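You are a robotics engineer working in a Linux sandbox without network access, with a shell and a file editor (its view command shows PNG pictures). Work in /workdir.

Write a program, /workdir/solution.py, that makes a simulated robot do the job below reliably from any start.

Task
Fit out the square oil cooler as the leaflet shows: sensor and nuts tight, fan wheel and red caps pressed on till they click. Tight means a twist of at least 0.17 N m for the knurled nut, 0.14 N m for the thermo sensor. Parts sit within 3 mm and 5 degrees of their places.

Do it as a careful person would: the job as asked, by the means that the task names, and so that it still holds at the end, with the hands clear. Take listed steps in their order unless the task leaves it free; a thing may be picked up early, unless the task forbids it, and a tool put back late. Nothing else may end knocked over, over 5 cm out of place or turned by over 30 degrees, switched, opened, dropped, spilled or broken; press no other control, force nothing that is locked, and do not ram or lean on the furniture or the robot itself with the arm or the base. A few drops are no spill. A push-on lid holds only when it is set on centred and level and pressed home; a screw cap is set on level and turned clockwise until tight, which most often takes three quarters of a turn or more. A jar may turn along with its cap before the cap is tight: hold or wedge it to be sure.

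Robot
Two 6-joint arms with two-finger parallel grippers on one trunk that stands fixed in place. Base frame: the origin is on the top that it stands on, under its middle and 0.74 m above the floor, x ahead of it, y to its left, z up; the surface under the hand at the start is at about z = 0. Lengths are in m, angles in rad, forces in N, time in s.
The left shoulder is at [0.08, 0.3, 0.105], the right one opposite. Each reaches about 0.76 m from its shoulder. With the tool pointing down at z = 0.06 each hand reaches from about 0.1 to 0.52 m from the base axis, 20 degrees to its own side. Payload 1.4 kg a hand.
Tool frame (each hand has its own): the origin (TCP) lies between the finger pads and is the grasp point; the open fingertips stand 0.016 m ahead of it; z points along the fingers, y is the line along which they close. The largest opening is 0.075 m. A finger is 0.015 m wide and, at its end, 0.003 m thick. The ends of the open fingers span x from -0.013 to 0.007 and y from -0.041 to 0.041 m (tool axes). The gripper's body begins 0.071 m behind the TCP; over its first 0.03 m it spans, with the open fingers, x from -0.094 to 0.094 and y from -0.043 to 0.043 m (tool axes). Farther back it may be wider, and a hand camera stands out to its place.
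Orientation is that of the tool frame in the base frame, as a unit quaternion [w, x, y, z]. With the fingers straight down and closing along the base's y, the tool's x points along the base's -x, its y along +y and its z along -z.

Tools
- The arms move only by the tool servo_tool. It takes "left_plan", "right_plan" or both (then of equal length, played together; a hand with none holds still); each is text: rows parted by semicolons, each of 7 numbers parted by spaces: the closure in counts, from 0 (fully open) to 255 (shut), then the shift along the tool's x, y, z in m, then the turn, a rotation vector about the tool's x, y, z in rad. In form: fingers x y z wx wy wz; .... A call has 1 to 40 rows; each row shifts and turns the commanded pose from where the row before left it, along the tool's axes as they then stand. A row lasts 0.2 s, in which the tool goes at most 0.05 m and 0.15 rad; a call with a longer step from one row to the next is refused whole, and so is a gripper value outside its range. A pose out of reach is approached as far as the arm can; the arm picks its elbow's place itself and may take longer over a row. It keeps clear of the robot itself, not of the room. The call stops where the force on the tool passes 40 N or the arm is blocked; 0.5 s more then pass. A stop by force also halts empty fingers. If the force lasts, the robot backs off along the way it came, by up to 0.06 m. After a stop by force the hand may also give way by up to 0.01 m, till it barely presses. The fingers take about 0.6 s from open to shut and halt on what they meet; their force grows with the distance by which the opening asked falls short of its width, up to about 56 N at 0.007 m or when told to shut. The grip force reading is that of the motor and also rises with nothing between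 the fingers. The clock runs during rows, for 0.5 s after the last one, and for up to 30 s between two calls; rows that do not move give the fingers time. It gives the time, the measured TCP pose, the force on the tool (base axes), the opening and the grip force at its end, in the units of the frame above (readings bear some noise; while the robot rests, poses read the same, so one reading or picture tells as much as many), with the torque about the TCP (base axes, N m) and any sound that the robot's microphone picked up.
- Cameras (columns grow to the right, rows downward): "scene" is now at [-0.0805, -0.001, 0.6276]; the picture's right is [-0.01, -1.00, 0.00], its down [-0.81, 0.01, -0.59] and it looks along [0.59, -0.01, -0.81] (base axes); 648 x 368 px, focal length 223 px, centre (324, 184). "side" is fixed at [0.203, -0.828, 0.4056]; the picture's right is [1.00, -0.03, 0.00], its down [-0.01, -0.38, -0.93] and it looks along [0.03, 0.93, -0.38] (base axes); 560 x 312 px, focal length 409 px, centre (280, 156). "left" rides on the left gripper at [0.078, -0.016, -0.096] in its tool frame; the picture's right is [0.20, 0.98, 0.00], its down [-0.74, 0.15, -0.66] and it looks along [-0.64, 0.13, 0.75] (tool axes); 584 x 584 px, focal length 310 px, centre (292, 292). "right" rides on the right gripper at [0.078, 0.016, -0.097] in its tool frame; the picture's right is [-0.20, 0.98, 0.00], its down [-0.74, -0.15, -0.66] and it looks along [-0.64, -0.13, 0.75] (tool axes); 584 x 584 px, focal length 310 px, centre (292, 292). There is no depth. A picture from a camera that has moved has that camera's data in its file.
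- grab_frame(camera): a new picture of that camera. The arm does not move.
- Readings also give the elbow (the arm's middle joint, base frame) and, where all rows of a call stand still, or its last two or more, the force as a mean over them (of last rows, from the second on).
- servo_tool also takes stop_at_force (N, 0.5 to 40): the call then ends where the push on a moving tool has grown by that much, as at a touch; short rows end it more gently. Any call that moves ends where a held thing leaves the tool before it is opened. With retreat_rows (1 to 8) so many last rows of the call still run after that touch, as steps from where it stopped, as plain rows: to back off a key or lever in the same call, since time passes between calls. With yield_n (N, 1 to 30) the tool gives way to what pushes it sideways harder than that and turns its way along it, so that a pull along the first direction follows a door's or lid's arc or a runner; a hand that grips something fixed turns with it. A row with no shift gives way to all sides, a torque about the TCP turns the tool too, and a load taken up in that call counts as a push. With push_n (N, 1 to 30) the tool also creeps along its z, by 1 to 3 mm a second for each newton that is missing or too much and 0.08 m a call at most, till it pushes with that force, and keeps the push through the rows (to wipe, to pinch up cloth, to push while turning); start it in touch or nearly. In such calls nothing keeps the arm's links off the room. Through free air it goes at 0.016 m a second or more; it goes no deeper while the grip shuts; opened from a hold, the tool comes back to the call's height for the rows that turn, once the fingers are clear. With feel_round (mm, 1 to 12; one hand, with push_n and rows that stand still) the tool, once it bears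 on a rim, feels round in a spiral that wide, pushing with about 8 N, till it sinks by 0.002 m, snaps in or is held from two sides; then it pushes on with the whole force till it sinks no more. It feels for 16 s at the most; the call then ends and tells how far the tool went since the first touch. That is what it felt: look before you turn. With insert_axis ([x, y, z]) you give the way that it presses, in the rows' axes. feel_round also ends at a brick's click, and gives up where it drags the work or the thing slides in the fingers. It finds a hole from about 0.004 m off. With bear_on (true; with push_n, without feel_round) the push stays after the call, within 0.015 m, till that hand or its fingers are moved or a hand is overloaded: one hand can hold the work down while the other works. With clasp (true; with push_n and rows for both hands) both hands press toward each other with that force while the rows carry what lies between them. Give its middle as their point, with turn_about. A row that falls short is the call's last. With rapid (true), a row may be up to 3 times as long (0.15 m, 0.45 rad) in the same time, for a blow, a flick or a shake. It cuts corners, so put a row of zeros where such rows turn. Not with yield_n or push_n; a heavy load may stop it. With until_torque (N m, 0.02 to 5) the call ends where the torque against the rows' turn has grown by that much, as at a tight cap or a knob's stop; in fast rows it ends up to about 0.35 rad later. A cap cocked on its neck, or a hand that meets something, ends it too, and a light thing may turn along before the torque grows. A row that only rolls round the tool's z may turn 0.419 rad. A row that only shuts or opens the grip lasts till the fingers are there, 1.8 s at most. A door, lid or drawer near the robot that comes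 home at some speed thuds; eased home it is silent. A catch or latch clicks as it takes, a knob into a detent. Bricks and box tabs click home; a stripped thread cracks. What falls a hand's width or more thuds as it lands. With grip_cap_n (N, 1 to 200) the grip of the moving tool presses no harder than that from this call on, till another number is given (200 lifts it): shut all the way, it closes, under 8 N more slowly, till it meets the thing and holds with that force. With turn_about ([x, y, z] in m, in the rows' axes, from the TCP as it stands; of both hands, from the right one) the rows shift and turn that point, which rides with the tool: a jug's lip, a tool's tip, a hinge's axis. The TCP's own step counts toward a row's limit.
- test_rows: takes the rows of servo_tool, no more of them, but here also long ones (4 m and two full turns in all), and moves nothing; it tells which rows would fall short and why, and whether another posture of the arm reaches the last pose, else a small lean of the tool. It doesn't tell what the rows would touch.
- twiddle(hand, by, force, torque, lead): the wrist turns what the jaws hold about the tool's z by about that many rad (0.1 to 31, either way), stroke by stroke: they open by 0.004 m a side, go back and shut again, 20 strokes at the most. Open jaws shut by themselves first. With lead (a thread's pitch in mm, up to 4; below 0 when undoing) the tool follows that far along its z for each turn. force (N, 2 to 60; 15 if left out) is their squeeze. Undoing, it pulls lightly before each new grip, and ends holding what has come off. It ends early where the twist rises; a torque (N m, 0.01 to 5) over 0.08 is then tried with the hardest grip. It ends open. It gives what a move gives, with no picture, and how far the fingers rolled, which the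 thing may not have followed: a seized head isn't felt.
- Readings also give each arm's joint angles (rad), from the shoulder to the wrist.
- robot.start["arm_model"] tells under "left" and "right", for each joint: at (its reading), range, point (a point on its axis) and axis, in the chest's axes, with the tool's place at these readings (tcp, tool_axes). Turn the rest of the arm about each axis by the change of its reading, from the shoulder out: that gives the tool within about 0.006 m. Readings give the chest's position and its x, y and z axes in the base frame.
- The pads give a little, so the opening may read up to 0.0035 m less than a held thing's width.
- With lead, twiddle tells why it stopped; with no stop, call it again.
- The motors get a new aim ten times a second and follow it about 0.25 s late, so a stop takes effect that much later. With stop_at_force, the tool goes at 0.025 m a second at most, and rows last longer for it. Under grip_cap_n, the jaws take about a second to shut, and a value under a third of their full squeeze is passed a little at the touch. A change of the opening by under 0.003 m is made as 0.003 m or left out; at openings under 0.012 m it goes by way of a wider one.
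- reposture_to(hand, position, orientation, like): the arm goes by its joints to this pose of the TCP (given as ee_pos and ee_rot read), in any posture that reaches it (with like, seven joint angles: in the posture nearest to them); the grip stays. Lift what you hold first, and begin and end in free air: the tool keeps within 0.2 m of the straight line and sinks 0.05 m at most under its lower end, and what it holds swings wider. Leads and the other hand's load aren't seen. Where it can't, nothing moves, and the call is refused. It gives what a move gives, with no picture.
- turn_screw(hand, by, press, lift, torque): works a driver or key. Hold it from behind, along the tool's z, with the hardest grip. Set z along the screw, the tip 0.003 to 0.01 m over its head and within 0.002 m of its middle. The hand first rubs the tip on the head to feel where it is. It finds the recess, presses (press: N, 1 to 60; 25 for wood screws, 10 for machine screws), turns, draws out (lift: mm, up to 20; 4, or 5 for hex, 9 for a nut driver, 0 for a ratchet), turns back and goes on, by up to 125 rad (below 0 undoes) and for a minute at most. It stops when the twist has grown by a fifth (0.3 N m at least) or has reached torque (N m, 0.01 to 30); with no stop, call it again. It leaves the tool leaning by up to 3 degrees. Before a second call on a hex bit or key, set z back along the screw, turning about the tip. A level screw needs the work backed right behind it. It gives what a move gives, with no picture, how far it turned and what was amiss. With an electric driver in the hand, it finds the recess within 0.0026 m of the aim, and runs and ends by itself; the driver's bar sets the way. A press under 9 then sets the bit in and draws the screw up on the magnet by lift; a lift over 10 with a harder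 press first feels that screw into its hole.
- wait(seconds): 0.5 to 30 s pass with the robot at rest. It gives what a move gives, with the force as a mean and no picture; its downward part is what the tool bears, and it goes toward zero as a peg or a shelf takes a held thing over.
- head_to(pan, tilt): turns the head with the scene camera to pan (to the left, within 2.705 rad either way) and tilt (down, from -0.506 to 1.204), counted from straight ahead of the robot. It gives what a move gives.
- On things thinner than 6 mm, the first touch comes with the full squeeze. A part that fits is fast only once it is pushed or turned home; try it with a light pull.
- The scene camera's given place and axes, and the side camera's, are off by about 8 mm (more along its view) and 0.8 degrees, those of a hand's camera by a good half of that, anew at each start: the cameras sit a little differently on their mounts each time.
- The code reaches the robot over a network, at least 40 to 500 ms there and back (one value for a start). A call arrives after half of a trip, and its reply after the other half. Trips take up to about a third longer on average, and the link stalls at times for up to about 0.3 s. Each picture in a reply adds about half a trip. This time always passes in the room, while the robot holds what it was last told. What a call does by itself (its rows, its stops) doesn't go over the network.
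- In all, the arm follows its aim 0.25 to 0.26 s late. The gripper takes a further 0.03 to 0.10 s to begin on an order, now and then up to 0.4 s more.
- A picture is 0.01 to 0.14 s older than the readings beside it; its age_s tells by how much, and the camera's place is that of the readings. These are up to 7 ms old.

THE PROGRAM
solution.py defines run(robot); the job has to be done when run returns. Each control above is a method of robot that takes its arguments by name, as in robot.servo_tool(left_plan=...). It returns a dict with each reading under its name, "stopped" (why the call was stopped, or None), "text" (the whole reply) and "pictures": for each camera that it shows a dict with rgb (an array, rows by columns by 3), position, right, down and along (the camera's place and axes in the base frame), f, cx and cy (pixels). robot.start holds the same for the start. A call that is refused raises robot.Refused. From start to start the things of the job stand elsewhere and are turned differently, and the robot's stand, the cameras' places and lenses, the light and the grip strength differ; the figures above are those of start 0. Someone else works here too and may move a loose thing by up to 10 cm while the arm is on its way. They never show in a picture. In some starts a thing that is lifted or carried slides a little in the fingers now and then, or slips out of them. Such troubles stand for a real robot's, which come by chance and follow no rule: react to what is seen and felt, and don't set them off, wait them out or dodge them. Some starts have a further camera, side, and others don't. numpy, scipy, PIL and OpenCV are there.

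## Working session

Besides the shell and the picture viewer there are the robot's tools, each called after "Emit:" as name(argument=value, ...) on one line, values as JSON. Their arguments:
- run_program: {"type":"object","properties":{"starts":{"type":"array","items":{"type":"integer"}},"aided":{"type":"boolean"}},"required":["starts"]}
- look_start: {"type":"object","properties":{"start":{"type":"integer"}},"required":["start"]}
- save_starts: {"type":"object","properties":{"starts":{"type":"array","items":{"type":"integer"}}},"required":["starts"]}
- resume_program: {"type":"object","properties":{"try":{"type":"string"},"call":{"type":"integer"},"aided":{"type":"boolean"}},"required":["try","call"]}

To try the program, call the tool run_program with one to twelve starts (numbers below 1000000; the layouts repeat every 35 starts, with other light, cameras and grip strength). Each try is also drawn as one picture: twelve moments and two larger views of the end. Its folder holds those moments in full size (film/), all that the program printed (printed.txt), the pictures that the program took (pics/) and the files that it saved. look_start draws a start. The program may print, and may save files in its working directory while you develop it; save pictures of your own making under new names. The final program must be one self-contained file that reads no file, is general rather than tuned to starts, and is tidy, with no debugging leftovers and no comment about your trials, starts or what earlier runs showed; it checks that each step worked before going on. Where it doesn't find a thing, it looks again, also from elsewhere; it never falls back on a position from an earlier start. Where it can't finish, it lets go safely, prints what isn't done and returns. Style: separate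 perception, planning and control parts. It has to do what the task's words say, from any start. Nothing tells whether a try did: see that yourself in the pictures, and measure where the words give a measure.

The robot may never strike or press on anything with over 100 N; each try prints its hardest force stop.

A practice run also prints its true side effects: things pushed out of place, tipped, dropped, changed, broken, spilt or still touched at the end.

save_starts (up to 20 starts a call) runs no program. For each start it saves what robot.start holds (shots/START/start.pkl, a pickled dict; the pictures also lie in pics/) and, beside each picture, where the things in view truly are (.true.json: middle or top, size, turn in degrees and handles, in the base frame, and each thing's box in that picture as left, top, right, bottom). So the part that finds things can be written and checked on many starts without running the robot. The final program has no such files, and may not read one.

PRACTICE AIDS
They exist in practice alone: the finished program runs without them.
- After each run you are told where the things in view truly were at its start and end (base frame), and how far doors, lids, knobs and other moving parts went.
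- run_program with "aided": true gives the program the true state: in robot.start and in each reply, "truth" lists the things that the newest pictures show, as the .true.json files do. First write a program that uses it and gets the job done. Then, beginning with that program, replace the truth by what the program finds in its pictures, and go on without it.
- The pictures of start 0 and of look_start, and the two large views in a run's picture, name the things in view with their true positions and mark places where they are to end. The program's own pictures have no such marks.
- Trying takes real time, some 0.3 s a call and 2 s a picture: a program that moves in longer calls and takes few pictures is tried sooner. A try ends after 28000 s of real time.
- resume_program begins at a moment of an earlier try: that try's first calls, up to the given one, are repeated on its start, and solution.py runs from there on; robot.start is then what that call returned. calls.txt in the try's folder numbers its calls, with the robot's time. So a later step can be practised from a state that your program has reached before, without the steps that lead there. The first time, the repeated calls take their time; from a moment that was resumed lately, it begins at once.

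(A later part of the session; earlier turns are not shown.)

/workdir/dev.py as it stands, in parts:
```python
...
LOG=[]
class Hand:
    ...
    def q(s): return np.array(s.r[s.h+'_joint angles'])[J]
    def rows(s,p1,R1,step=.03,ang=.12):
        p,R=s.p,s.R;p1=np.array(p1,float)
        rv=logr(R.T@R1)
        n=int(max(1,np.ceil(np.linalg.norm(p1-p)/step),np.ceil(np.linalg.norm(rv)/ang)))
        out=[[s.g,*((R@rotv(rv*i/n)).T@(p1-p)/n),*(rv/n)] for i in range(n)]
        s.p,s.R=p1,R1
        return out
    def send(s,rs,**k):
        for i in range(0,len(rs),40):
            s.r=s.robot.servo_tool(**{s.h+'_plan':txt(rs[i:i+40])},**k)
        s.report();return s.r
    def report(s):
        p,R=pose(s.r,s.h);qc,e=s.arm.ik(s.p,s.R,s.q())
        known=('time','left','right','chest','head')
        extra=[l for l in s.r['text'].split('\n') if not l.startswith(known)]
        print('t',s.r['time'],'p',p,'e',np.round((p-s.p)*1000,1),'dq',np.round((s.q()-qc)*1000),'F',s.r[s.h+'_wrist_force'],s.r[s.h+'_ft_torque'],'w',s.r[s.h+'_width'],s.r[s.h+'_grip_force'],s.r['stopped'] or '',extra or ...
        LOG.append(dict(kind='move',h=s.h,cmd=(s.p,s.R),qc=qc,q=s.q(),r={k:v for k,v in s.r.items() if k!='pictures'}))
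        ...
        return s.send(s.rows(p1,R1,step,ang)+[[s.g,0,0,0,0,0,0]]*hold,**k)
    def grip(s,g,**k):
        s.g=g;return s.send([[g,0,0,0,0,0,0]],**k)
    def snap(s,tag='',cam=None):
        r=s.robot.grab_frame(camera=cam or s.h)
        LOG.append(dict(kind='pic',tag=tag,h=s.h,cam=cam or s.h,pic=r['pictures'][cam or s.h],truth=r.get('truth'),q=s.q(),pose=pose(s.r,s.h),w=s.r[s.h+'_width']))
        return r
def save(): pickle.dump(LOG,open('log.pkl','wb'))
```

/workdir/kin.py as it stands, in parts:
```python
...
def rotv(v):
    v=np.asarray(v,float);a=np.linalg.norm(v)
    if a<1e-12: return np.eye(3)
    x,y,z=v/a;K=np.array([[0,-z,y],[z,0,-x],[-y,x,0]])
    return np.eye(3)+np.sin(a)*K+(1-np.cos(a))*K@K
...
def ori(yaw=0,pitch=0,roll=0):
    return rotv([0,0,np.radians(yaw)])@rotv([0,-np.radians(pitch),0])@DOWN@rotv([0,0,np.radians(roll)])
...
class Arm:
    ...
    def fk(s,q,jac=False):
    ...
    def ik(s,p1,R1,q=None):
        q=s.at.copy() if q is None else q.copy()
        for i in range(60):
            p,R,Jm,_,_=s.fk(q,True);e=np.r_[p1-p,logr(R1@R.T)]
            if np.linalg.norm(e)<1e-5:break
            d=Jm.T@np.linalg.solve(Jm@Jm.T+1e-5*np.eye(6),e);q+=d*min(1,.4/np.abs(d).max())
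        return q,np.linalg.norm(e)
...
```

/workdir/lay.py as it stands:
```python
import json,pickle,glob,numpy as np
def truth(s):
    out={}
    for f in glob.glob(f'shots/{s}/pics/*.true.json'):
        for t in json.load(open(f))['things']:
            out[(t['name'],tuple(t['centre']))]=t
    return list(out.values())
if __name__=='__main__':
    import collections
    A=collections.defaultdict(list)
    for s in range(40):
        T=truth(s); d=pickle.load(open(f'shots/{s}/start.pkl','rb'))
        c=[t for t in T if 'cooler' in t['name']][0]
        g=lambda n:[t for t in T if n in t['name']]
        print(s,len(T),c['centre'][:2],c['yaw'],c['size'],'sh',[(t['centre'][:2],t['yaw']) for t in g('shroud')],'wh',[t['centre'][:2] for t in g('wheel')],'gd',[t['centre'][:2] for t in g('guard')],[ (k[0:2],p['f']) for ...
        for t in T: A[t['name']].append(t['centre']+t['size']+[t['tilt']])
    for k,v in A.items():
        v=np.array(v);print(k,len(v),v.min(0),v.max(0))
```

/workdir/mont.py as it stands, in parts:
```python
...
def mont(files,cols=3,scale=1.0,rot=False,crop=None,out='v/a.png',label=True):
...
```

```bash
cd /workdir; head -21 runs/004_start0/printed.txt | cut -c1-420;  python3 mont.py -r -k 0,0,584,400 $(ls runs/004_start0/pics/*_left.png | sed -n '2,9p') $(ls runs/004_start0/pics/*_right.png | tail -4)
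```

```text
t 1.6 p [0.4276 0.28   0.0735] e [-2.4  0.   3.5] dq [-2. -9. -1. 11. -4.  9.] F [-2.9, 0.2, -0.1] [-0.01, 0.0, -0.01] w 0.0749 0.2  
t 3.6 p [0.4109 0.2866 0.0694] e [ 0.9 -3.4 -0.6] dq [  6.  13. -14.  11.  -5.   3.] F [2.7, -1.1, 1.8] [0.0, 0.01, 0.03] w 0.0749 0.0  
t 6.1 p [0.47   0.4297 0.0732] e [ 0.  -0.3  3.2] dq [ -2. -10.   6.  -3.  -9.  -9.] F [-4.6, -1.4, -0.7] [0.01, 0.01, -0.04] w 0.0749 0.3  
t 8.1 p [0.4503 0.4218 0.0573] e [ 0.3  1.8 -2.7] dq [ -7.  15. -14.  11.  -7.  -5.] F [3.5, 2.1, -0.6] [0.0, 0.06, 0.0] w 0.0749 0.2  
t 10.5 p [0.2981 0.4167 0.1176] e [-1.9 -3.3 -2.4] dq [ 7.  2.  9.  4. -2.  7.] F [-0.1, -1.8, -1.8] [0.0, -0.04, 0.0] w 0.0749 0.0  
t 13.5 p [0.2792 0.4121 0.0904] e [-0.8  2.1  0.4] dq [-11.  10. -10.   9.  -2.   2.] F [2.3, 2.0, 1.1] [-0.01, 0.03, 0.04] w 0.0749 0.0  
t 17.5 p [0.2813 0.4081 0.1481] e [ 1.3 -1.9 -1.9] dq [ 7.  8. -2.  1. -4. -4.] F [0.9, 0.5, -0.6] [-0.03, -0.03, -0.05] w 0.0749 0.0  
t 20.6 p [0.2428 0.2892 0.1239] e [ 2.8 -0.8  3.9] dq [ -4.  -5. -15.   1.  -4.   9.] F [0.2, 0.9, 0.2] [-0.03, -0.04, 0.03] w 0.0749 0.0  
t 22.2 p [0.2423 0.288  0.046 ] e [ 2.3 -2.   6. ] dq [  2.  -9. -20.  18.  -4.   9.] F [0.8, 0.3, 2.0] [-0.05, 0.02, 0.02] w 0.0749 0.0  
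t 24.4 p [0.2399 0.2895 0.176 ] e [-0.1 -0.5 -4. ] dq [-2.  6. 13. -8. -5. -1.] F [0.6, 1.3, -2.1] [0.0, -0.05, -0.01] w 0.0749 0.0  
t 26.7 p [0.2364 0.1511 0.2   ] e [-3.6  1.1  0. ] dq [-1. -9.  8.  5. -5.  9.] F [-1.9, 1.6, -0.7] [-0.01, 0.05, 0.03] w 0.0749 0.1  
t 28.5 p [0.2791 0.1101 0.1814] e [-0.9  0.1  1.4] dq [ -3. -10.   6.  -4.  -4.   4.] F [-2.2, 2.8, -2.7] [-0.05, 0.01, -0.02] w 0.0749 0.1  
t 31.7 p [0.2807 0.1092 0.1797] e [ 0.7 -0.8 -0.3] dq [ -6.  13. -15.   8.  -8.   9.] F [2.0, -2.0, 1.8] [0.02, 0.03, 0.02] w 0.0749 0.0  
t 36.5 p [0.2811 0.1088 0.1799] e [ 1.1 -1.2 -0.1] dq [  4.  13. -16.   8.   6.  -8.] F [2.0, -2.1, 1.2] [0.04, 0.03, -0.02] w 0.0749 0.1  
t 39.7 p [0.2603 0.1209 0.2463] e [ 0.3  0.9 -3.7] dq [-3.  5.  7.  1.  5. 11.] F [1.4, 0.3, -0.2] [-0.01, 0.05, 0.01] w 0.0749 0.2  
t 42.4 p [0.2029 0.1191 0.1728] e [ 2.9 -0.9  2.8] dq [-13.   5. -16.   5.  -7.  -3.] F [0.9, 0.6, 1.4] [0.05, 0.06, 0.0] w 0.0749 0.1  
t 46.0 p [0.3284 0.1196 0.1706] e [-1.6 -0.4  0.6] dq [ 5. -9.  8. -4.  4. -6.] F [-2.3, 2.2, -1.6] [-0.01, -0.04, -0.01] w 0.0749 0.1  
t 51.2 p [0.3031 0.1001 0.2196] e [ 3.1  0.1 -0.4] dq [ -6.  15. -12.   4.   5.   6.] F [2.4, -1.2, 1.4] [0.06, 0.0, 0.02] w 0.0749 0.1  
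t 53.1 p [0.2985 0.0991 0.2203] e [-1.5 -0.9  0.3] dq [ 327.  -66.   75.   -3.  102. 2658.] F [0.3, -2.4, 1.4] [0.03, 0.03, 0.08] w 0.0749 0.1  
t 54.1 p [0.2982 0.0987 0.2203] e [ 78.2 -61.3  40.3] dq [  135.   355.  -359.   225.    50. -2041.] F [0.2, -1.3, 0.9] [-0.02, 0.03, 0.08] w 0.0749 0.1  
t 55.3 p [0.2981 0.0987 0.2203] e [ 78.1 -61.3  40.3] dq [  135.   355.  -359.   223.    50. -2041.] F [0.4, -1.3, 0.8] [0.0, 0.04, 0.05] w 0.0511 0.1  
```

View /workdir/v/a.png

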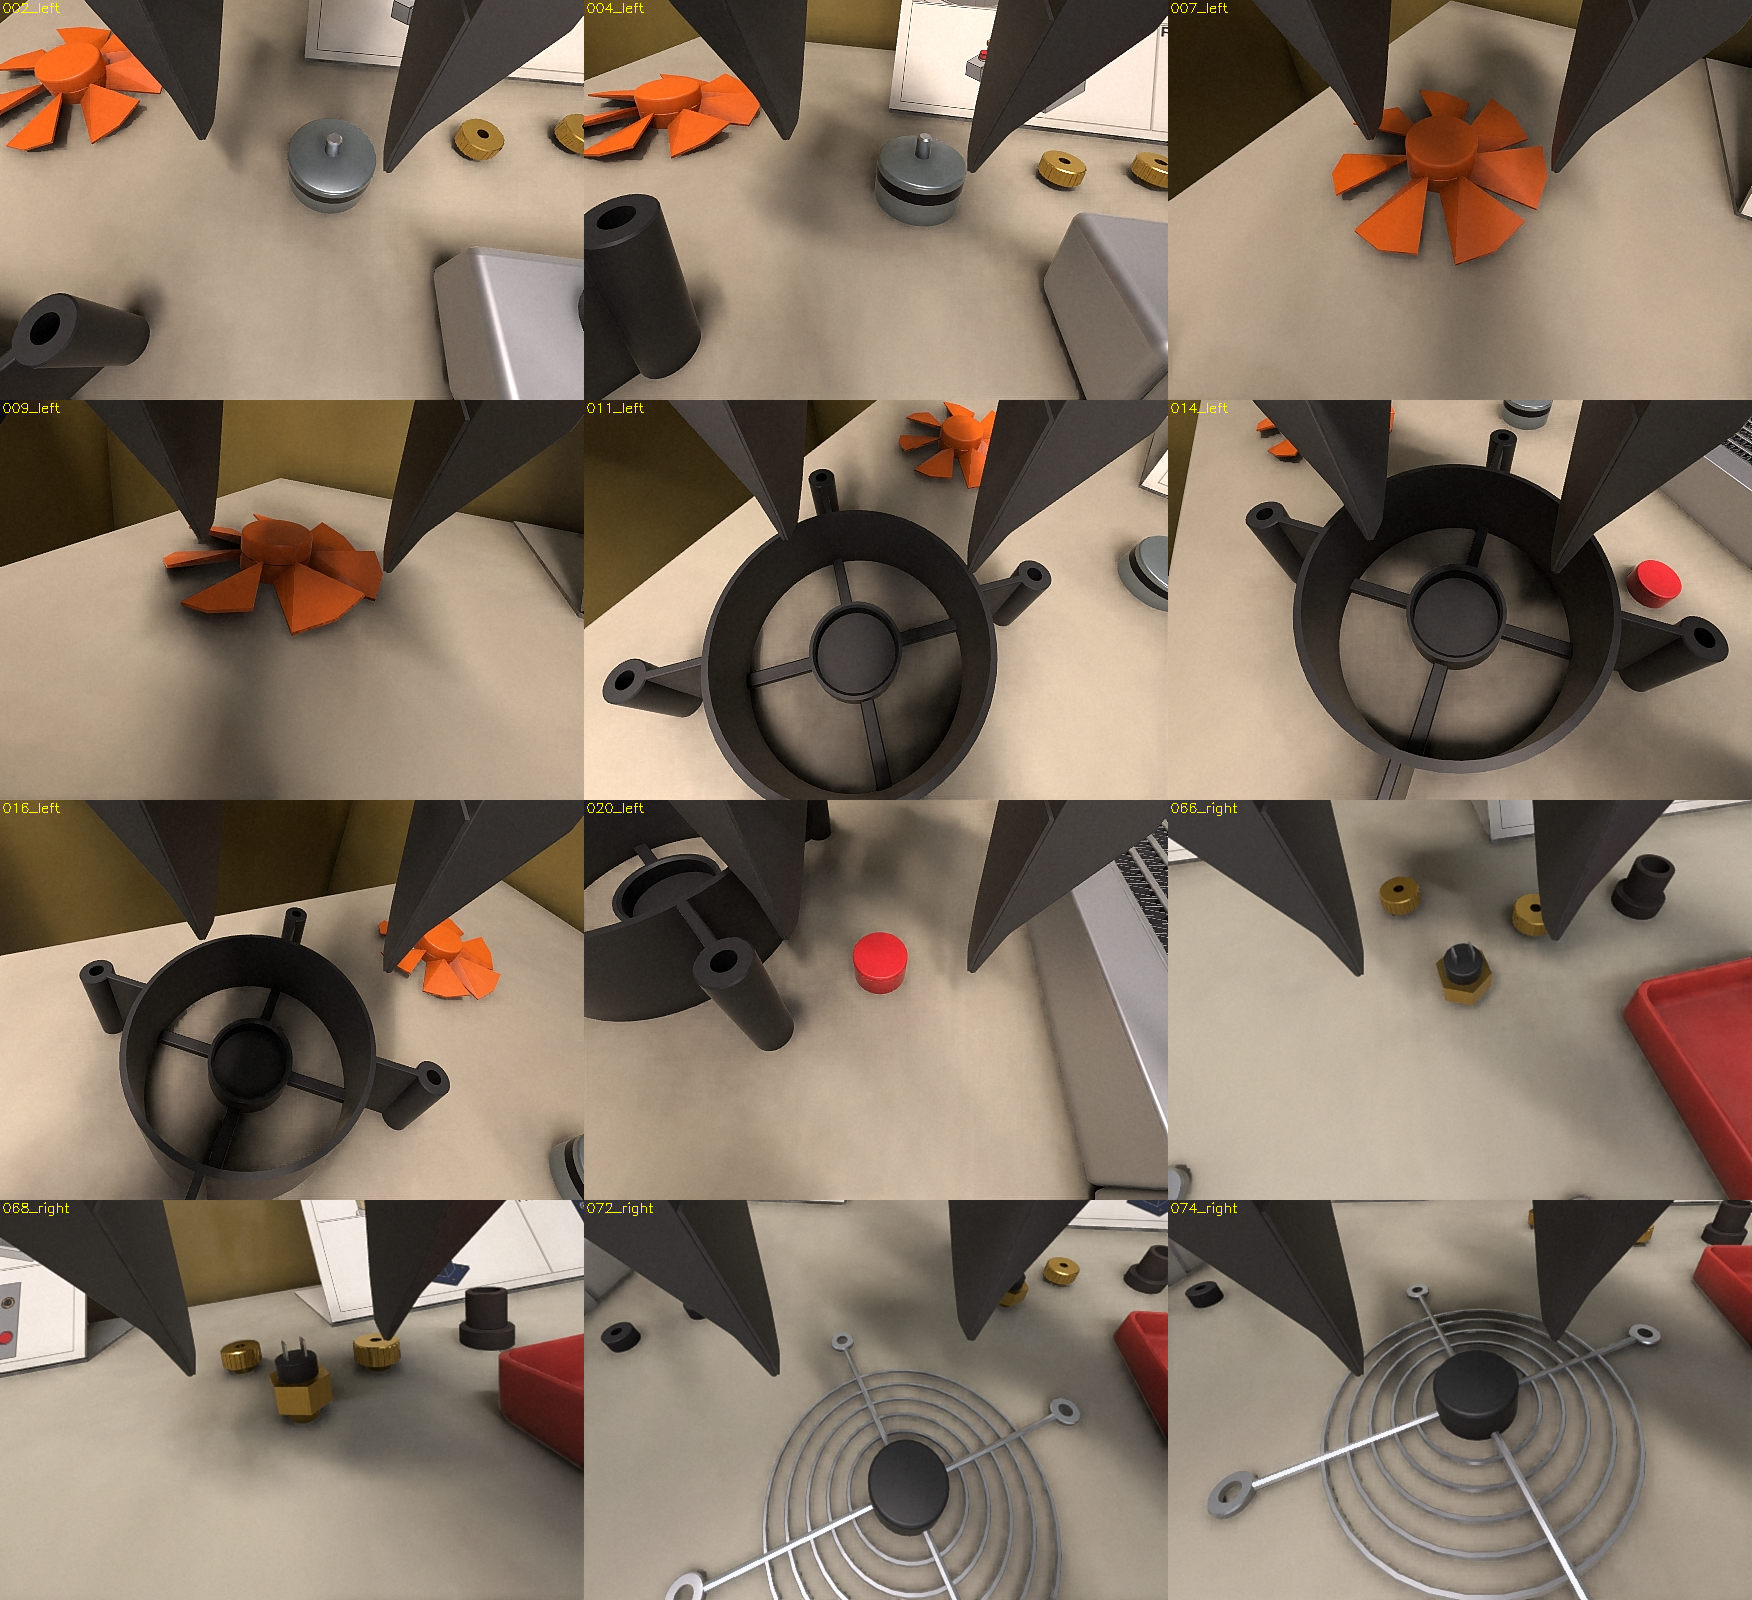

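```bash
cd /workdir && python3 -c "
import pickle
L=pickle.load(open('runs/004_start0/log.pkl','rb'))
M=[l for l in L if l['kind']=='move']
for m in M[18:20]: print([l for l in m['r']['text'].split('\n') if not l.startswith(('left_','right_'))])
P=[l for l in L if l['kind']=='pic'];print(P[9]['truth'][:2])
"; python3 mont.py -r -k 0,0,584,440 $(ls runs/004_start0/pics/*_left.png | sed -n '10,17p;23p')
```

```text
['time: 53.1', 'left hand out of reach, approached as far as the arm can: row 5 (row 5: joint 6 at its end (1 is at the shoulder); short by 0.002 m and 0.122 rad)', "left joints allow a turn about the tool's z of: [0.0, -4.363]", 'chest position: [0.0002, 0.0001, 0.1052]', 'chest axes: [[1.0, 0.0, 0.0], [0.0, 1.0, 0.0], [0.0, 0.0, 1.0]]', 'head pan, tilt: [-0.012, 0.939]']
['time: 54.1', 'left hand out of reach, approached as far as the arm can: row 1 (row 1: joint 6 at its end (1 is at the shoulder); short by 0.006 m and 0.122 rad)', "left joints allow a turn about the tool's z of: [0.0, -4.363]", 'chest position: [0.0002, 0.0001, 0.1052]', 'chest axes: [[1.0, 0.0, 0.0], [0.0, 1.0, 0.0], [0.0, 0.0, 1.0]]', 'head pan, tilt: [-0.012, 0.939]']
[{'name': 'square oil cooler', 'centre': [0.262, 0.125, 0.069], 'size': [0.276, 0.172, 0.138], 'yaw': 180.0, 'tilt': 0, 'foot_top_z': [0.0, 0.138]}, {'name': 'fan shroud', 'centre': [0.276, 0.411, 0.03], 'size': [0.161, 0.161, 0.06], 'yaw': -175.0, 'tilt': 0, 'foot_top_z': [0.0, 0.06]}]
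```

View /workdir/v/a.png

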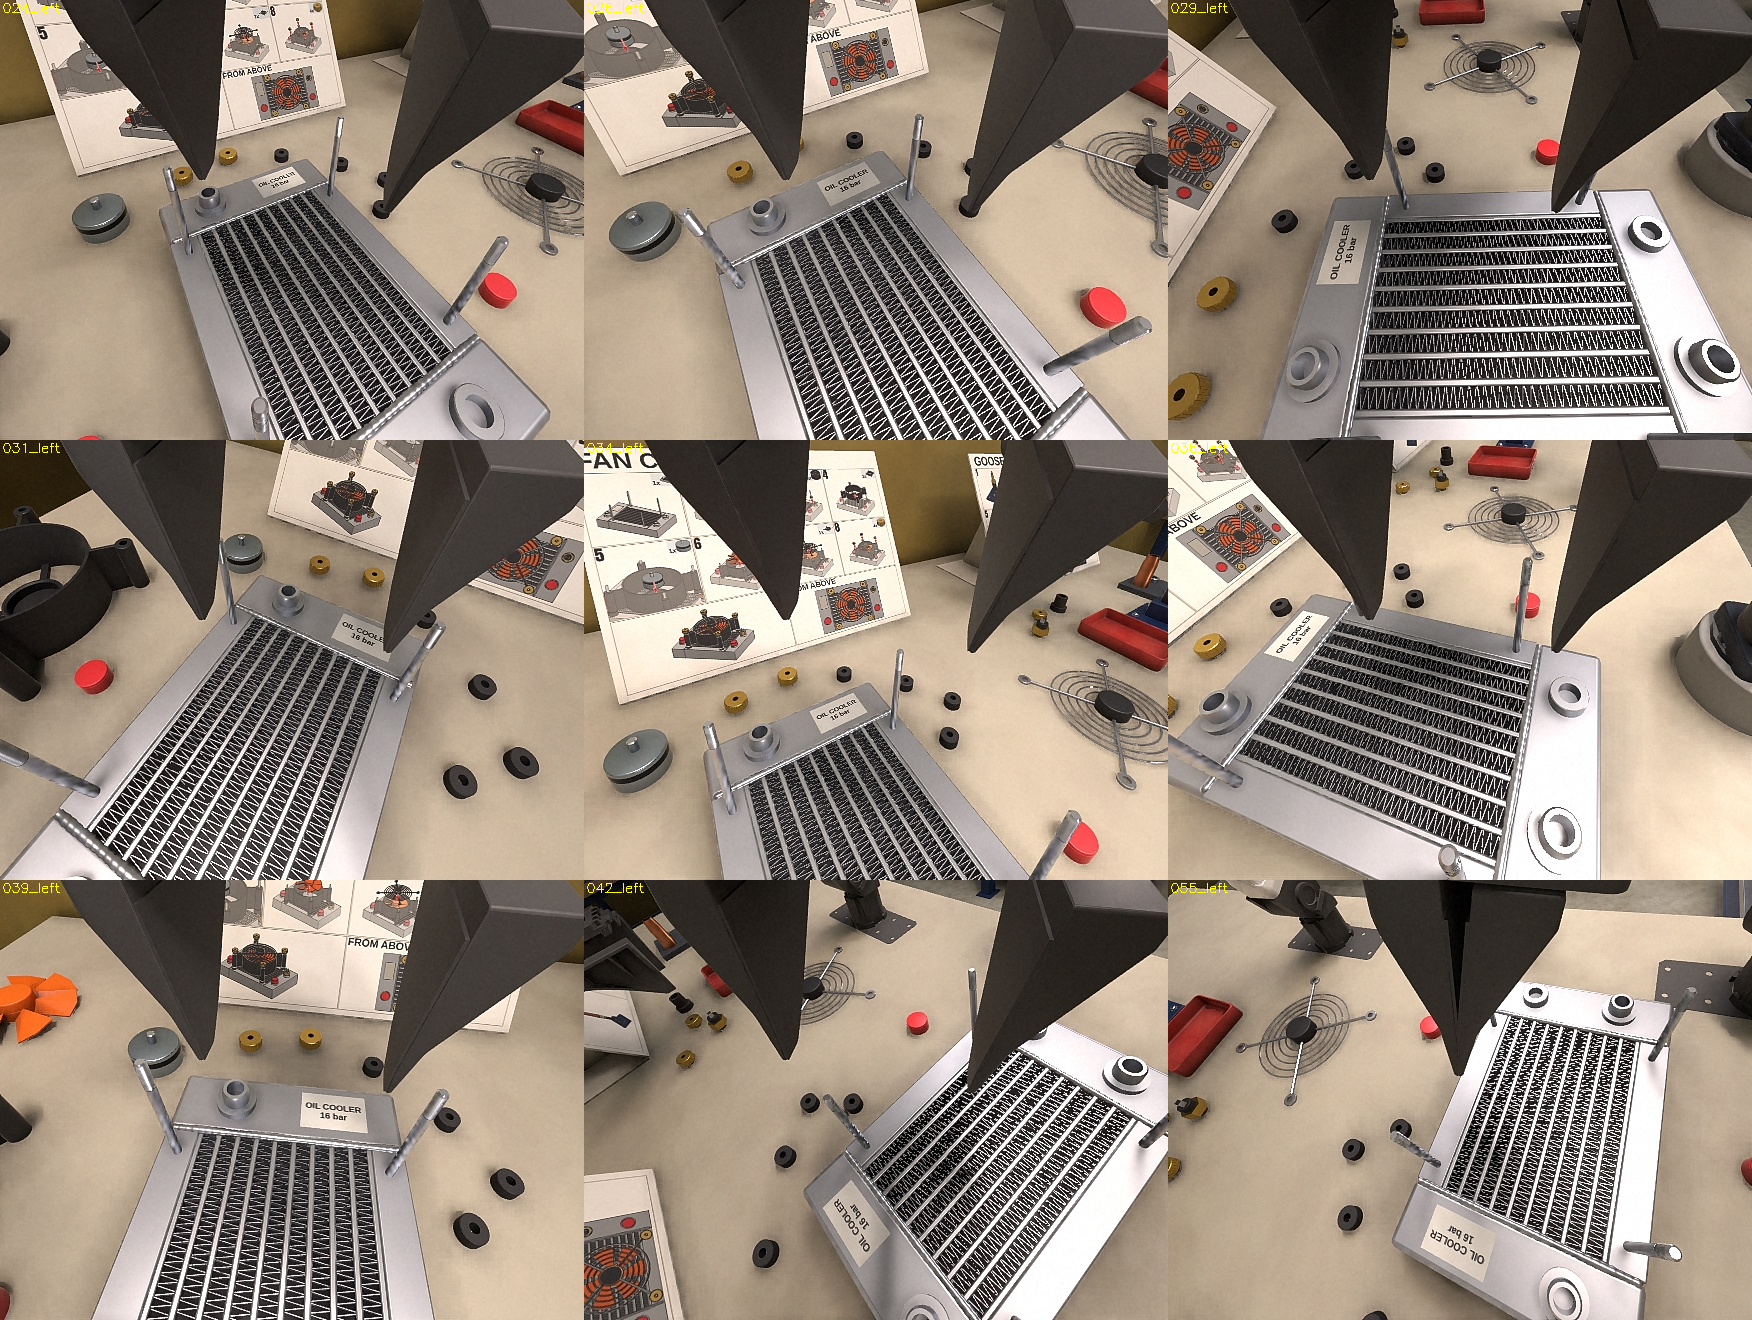

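```bash
cd /workdir && cat > ba0.py <<'E'
import pickle,numpy as np,cv2
from kin import *
from scipy.optimize import least_squares
np.set_printoptions(precision=2,suppress=True,linewidth=170)
L=pickle.load(open('runs/004_start0/log.pkl','rb'))
P=[l for l in L if l['kind']=='pic'];P=P[8:16]+[P[21]]
obs=[dict(Tmm=(168,170),Bmm=(190,251),Tmp=(340,118),Bmp=(331,193),Tpp=(502,241),Bpp=(450,320),Tpm=(260,407),Pm=(209,193),S=(477,407)),
dict(Tmm=(686,213),Bmm=(741,284),Tmp=(919,116),Bmp=(910,196),Tpp=(1145,325),Bpp=(1050,367),Pm=(763,206)),
dict(Pm=(1303,371),Pp=(1720,359),S=(1651,231),Bmp=(1405,207)),
dict(Tmm=(222,537),Bmm=(232,621),Tmp=(441,626),Bmp=(393,698),Bpm=(95,790),Pm=(289,591)),
dict(Tmm=(709,726),Bmm=(731,811),Tmp=(900,651),Bmp=(894,726),Tpp=(1074,817),Pm=(760,732)),
dict(Tpp=(1528,559),Bpp=(1518,650),Bmm=(1238,781),Tpm=(1451,853),Pm=(1213,704),Pp=(1561,829),S=(1571,692)),
dict(Tmm=(139,1064),Bmm=(178,1150),Tmp=(444,1093),Bmp=(391,1171),Pm=(235,1087)),
dict(Tpp=(972,969),Tmp=(827,1098),Bmp=(867,1143),Pp=(1133,1068)),
dict(Tmp=(1394,1135),Bmp=(1438,1163),Tmm=(1675,1253),Bmm=(1628,1246),Tpm=(1692,991),Bpm=(1652,1057),S=(1535,994),Pp=(1622,1001),Pm=(1587,1296))]
def pt(n,d):
    sg=lambda c:1 if c=='p' else -1
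    if n[0] in'TB': return np.array([sg(n[1])*d[0],sg(n[2])*d[1],138 if n[0]=='T' else d[2]])/1000
    if n[0]=='P': return np.array([sg(n[1])*d[3],-d[4],d[5]])/1000
    return np.array([d[6],d[7],d[8]])/1000
Rc=rotv([0,0,np.pi]);tc=np.array([.262,.125,0])
def cam(i,x):
    p=P[i]['pic'];R=np.array([p['right'],p['down'],p['along']]).T;e=x[9+6*i:15+6*i]
    return rotv(np.radians(e[3:]))@R,p['position']+e[:3]/1000
def res(x):
    r=[]
    for i,o in enumerate(obs):
        R,t=cam(i,x)
        for n,(u,v) in o.items():
            X=R.T@(Rc@pt(n,x)+tc-t);r+=[310.3*X[0]/X[2]+291.5-(583-(u-584*(i%3))),310.3*X[1]/X[2]+291.5-(583-(v-440*(i//3)))]
        r+=list(x[9+6*i:15+6*i]/[15,15,15,10,10,10])
    return np.array(r)
s=least_squares(res,np.r_[70,70,45,110,45,60,110,45,50,np.zeros(54)])
print(s.x[:9],np.std(s.fun))
for i in range(9):
    R,t=cam(i,s.x);p,Rt=P[i]['pose'];e=s.x[9+6*i:15+6*i]
    print(e,'tcp',(rotv(np.radians(e[3:]))@(p-P[i]['pic']['position'])+t-p)*1000,P[i]['q'])
pickle.dump([cam(i,s.x) for i in range(9)],open('ba0.pkl','wb'))
ims=[]
for i in(2,5,6,8):
    R,t=cam(i,s.x);u,v=np.meshgrid(np.arange(-150,150,1/3),np.arange(100,-100,-1/3))
    X=(np.stack([u,v,u*0+s.x[2]],-1)/1000@Rc.T+tc-t)@R
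    im=cv2.remap(P[i]['pic']['rgb'][...,::-1],(310.3*X[...,0]/X[...,2]+291.5).astype('f4'),(310.3*X[...,1]/X[...,2]+291.5).astype('f4'),cv2.INTER_CUBIC);ims.append(im)
from mont import mont;mont(ims,2)
E
python3 ba0.py
```

```text
[ 76.42  70.75  67.44 121.47  41.34  78.89 121.73  46.8   63.76] 5.663469104026622
[ 0.32 -6.01 -9.59 15.14 17.94 -0.71] tcp [-28.9   17.32 -43.29] [ 0.69 -0.18  1.68  1.39  1.57  0.01]
[ -4.36   6.85 -14.42  12.75  15.67  -0.84] tcp [-32.81  28.67 -39.12] [0.71 0.17 1.4  1.47 1.57 0.01]
[ 51.59  -2.82 -19.67  22.78   9.39  -5.82] tcp [ 27.63  39.76 -44.71] [ 0.83  0.12  1.48  1.47  1.57 -0.91]
[-23.13  11.28 -15.86  -8.8   14.15  -5.44] tcp [-46.59 -10.84 -35.47] [0.59 0.12 1.48 1.47 1.57 0.91]
[ 10.21  -1.23 -29.37  13.96  16.    -2.86] tcp [-13.54  12.98 -65.77] [ 0.73 -0.13  1.46  1.39  1.58  0.01]
[  1.96 -13.77  -0.95  27.54   5.95  -0.73] tcp [ -9.56  35.47 -34.03] [ 0.99 -0.13  1.74  1.38  1.58 -0.44]
[ -7.15   5.71 -15.78   0.33  18.29  -3.52] tcp [-38.94   1.67 -39.69] [0.53 0.23 1.37 1.39 1.57 0.45]
[-16.26  65.26  10.71  12.13 -14.84  12.47] tcp [25.73 85.74 -5.77] [ 0.86 -0.08  1.58  1.34  1.63 -1.58]
[ 41.25 -38.09 -29.4   16.15  -9.68  -3.69] tcp [ 57.73  -3.93 -46.87] [ 0.85 -0.16  1.67  1.33  1.62 -2.04]
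```

View /workdir/v/a.png

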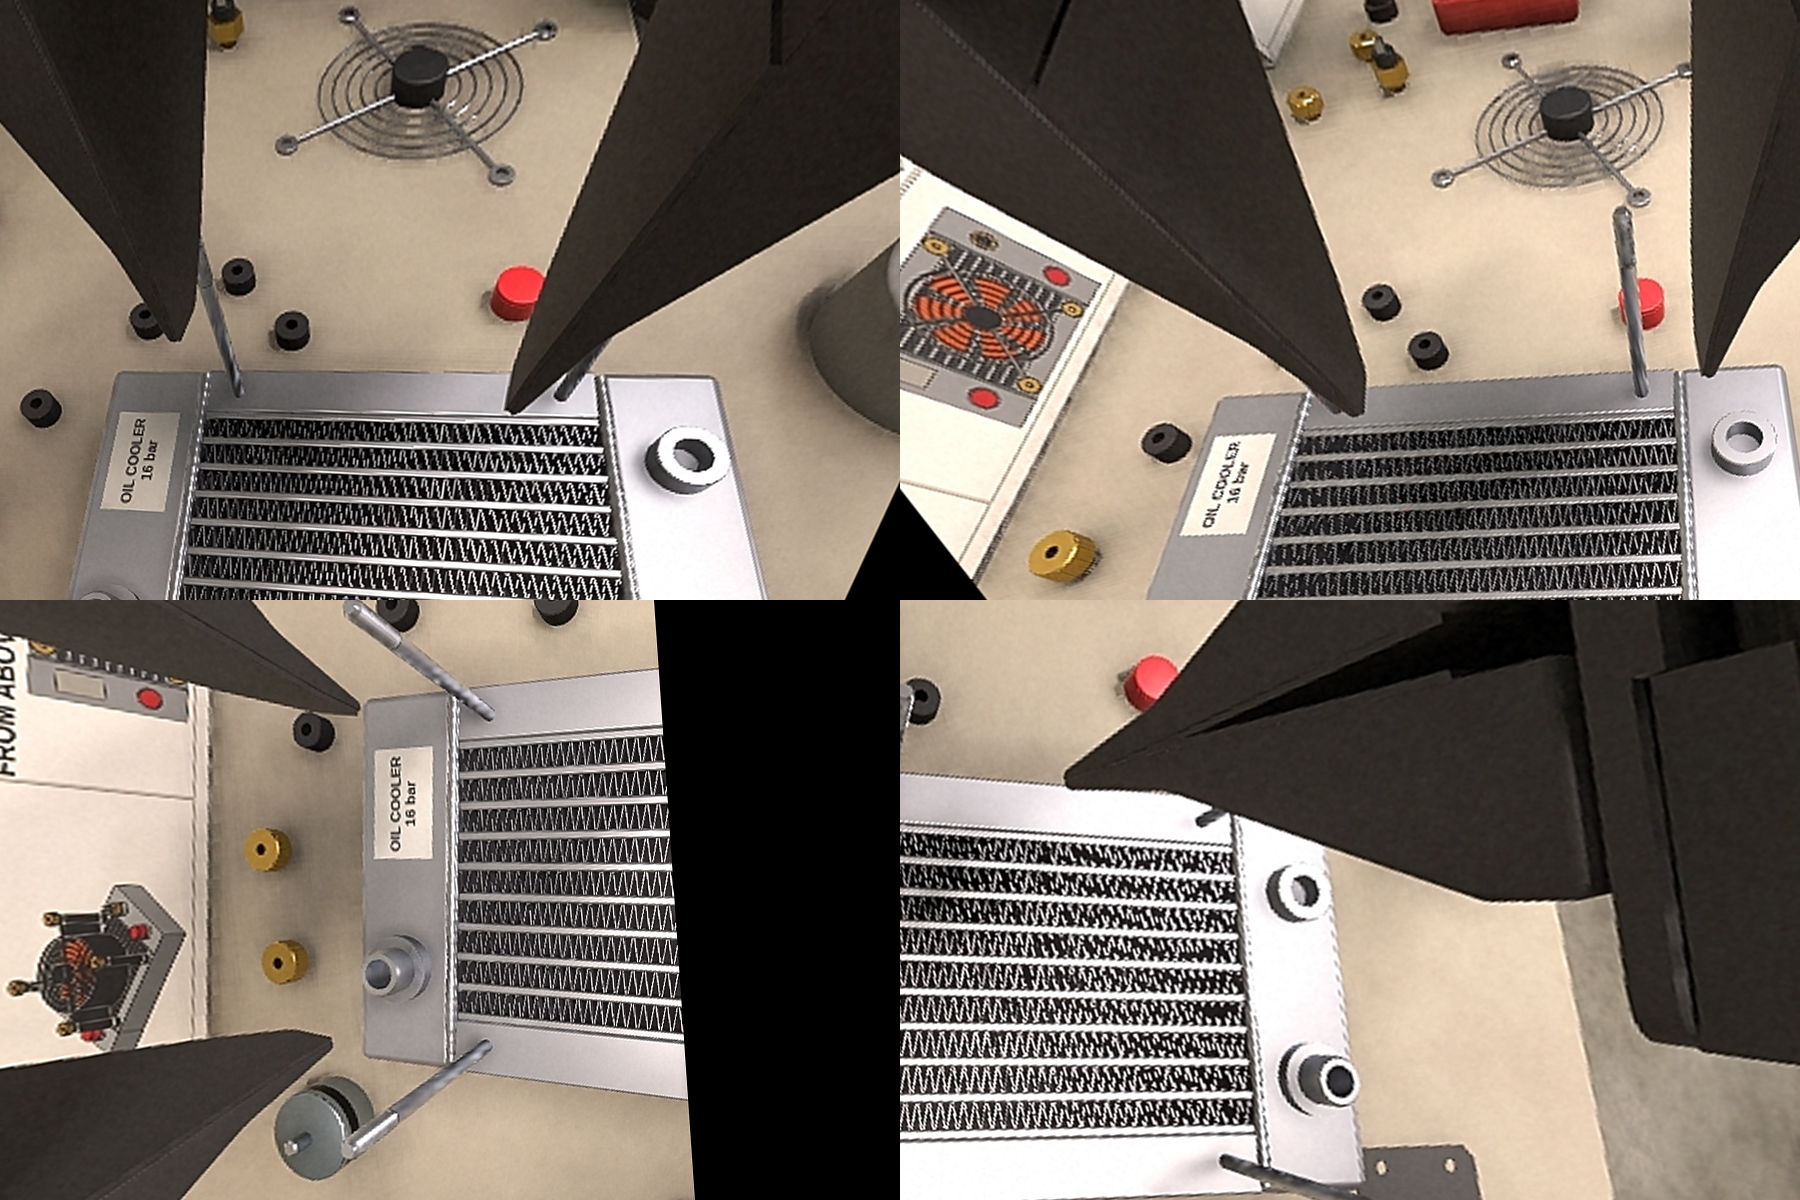

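```bash
cd /workdir && sed -i 's/(583-(v-440/(439-(v-440/; s/for i in(2,5,6,8)/for i in(2,6)/' ba0.py && python3 ba0.py
```

```text
[ 73.21  73.36  45.74 111.96  42.96  68.38 114.54  38.65  57.59] 1.3641410211096199
[ 6.15  5.37  4.3   2.87  0.68 -1.82] tcp [3.63 6.41 0.73] [ 0.69 -0.18  1.68  1.39  1.57  0.01]
[ 9.86  4.21  3.38  2.64  1.27 -1.9 ] tcp [ 6.4   5.91 -0.29] [0.71 0.17 1.4  1.47 1.57 0.01]
[10.92  3.11 -0.79  0.83  1.43 -2.59] tcp [ 4.79  4.24 -2.12] [ 0.83  0.12  1.48  1.47  1.57 -0.91]
[-1.9   9.73 -1.87  1.65  0.24 -2.21] tcp [-0.92  9.5  -1.17] [0.59 0.12 1.48 1.47 1.57 0.91]
[ 6.03  4.83  2.41  2.97  0.31 -1.52] tcp [ 4.12  5.37 -1.22] [ 0.73 -0.13  1.46  1.39  1.58  0.01]
[ 8.02  5.18 -1.29  1.6  -0.34 -2.04] tcp [ 5.51  6.37 -3.47] [ 0.99 -0.13  1.74  1.38  1.58 -0.44]
[ 6.57  4.84  1.04  2.78  1.62 -2.04] tcp [ 4.21  5.95 -1.29] [0.53 0.23 1.37 1.39 1.57 0.45]
[ 4.27 -6.96  2.38  3.66  0.44 -1.87] tcp [ 1.01 -0.03 -2.39] [ 0.86 -0.08  1.58  1.34  1.63 -1.58]
[ 3.47 -6.48 -3.36  2.25  1.14 -3.13] tcp [-1.36  0.33 -4.35] [ 0.85 -0.16  1.67  1.33  1.62 -2.04]
```

View /workdir/v/a.png

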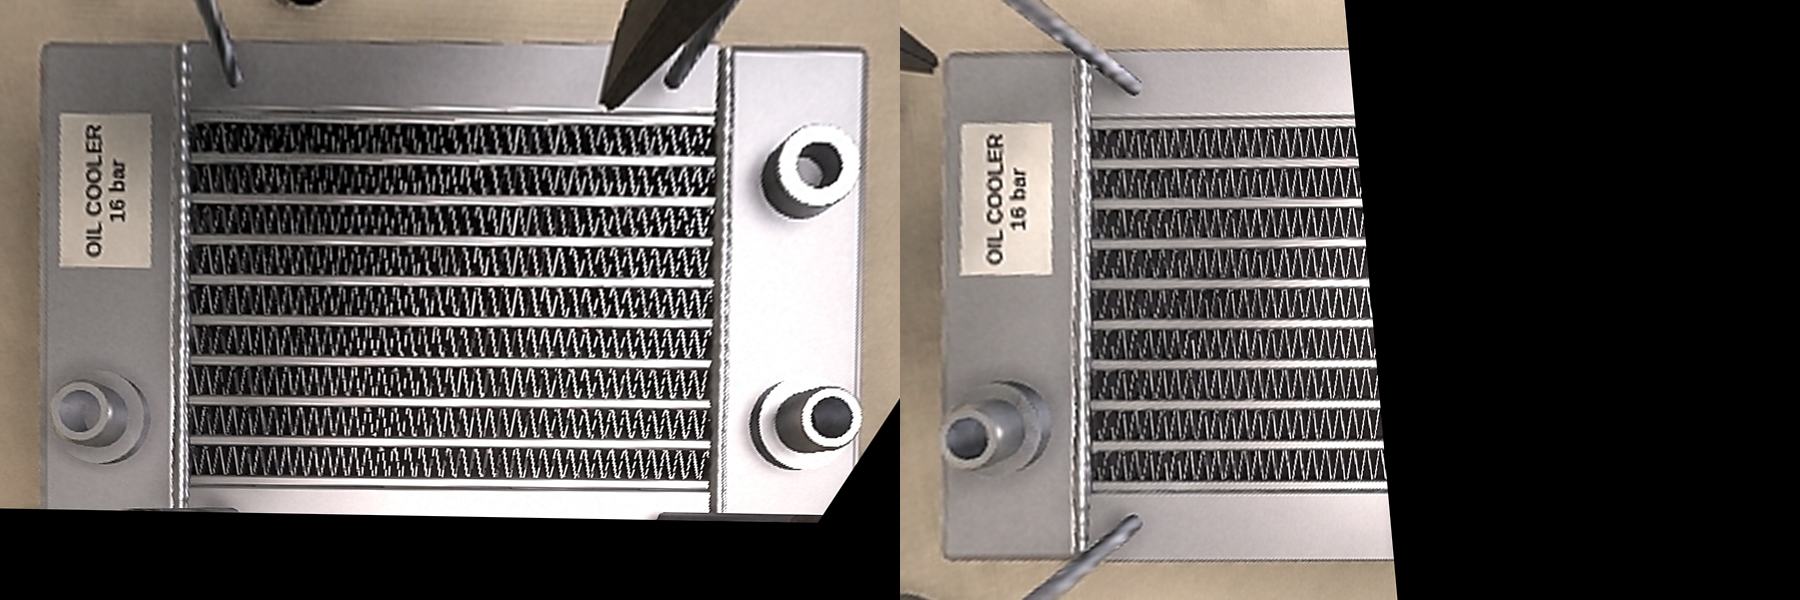

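```bash
cd /workdir
python3 - <<'E'
import re
s=open('dev.py').read()
s=s.replace("    def grip(s,g","""    def goj(s,p1,R1,hold=2):
        q0,_=s.arm.ik(s.p,s.R,s.q());q1,e=s.arm.ik(np.array(p1,float),R1)
        if e>1e-4 or (q1<s.arm.rng[:,0]+.03).any() or (q1>s.arm.rng[:,1]-.03).any(): return None
        n=int(np.abs(q1-q0).max()/.09)+1;rs=[]
        for i in range(n): rs+=s.rows(*s.arm.fk(q0+(q1-q0)*(i+1)/n),.045,.145)
        return s.send(rs+[[s.g,0,0,0,0,0,0]]*hold)
    def grip(s,g""").replace("known=('time','left','right','chest','head')","known=('time','left_','right_','chest','head','left joints','right joints','stops so')")
open('dev.py','w').write(s)
E
cat > solution.py <<'E'
import sys; sys.path.insert(0,'/workdir')
from dev import *
import io,contextlib
def run(robot):
  with contextlib.redirect_stdout(open('out.txt','w')):
    L=Hand(robot,'left')
    T={t['name']:t for t in robot.start['truth']}
    LOG.append(dict(kind='start',start=robot.start))
    c=np.array(T['square oil cooler']['centre'])
    rng=np.random.default_rng(int(c[0]*1000))
    L.goj([.38,.3,.22],ori(0,25))
    n=0
    while n<26:
        x,y=c[:2]+rng.uniform(-.09,.09,2);z=rng.uniform(.18,.21)
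        if np.hypot(x-.06,y-.3)<.17: continue
        yaw=np.degrees(np.arctan2(y-.3,x-.06))
        R=rotv(np.radians(np.r_[rng.normal(0,9,2),0]))@ori(yaw,rng.uniform(0,25),rng.uniform(-120,120))
        if (np.array([x,y,z])+R@[.078,0,-.096]-c)[:2]@R[:2,0]<.02: continue
        if L.goj([x,y,z],R): L.snap('cooler');n+=1
        if L.r['stopped']: save();return
    s=np.array(T['fan shroud']['centre']);yaw=np.degrees(np.arctan2(s[1]-.3,s[0]-.06))
    L.goj([s[0],s[1],.2],ori(yaw,20))
    for roll,pit in((0,5),(50,10),(90,5),(-40,15),(-90,5)):
        if L.goj([s[0],s[1],.15],ori(yaw,pit,roll)): L.snap('shroud')
    w=np.array(T['fan wheel']['centre']);m=np.array(T['fan motor']['centre'])
    L.goj([w[0]-.02,w[1]-.1,.17],ori(20,35))
    L.goj([w[0]-.02,w[1]-.1,.08],ori(20,20))
    for g in(0,80,160,200,255):
        L.grip(g);L.snap('grip')
    save()
E
```

```text
(no output)
```

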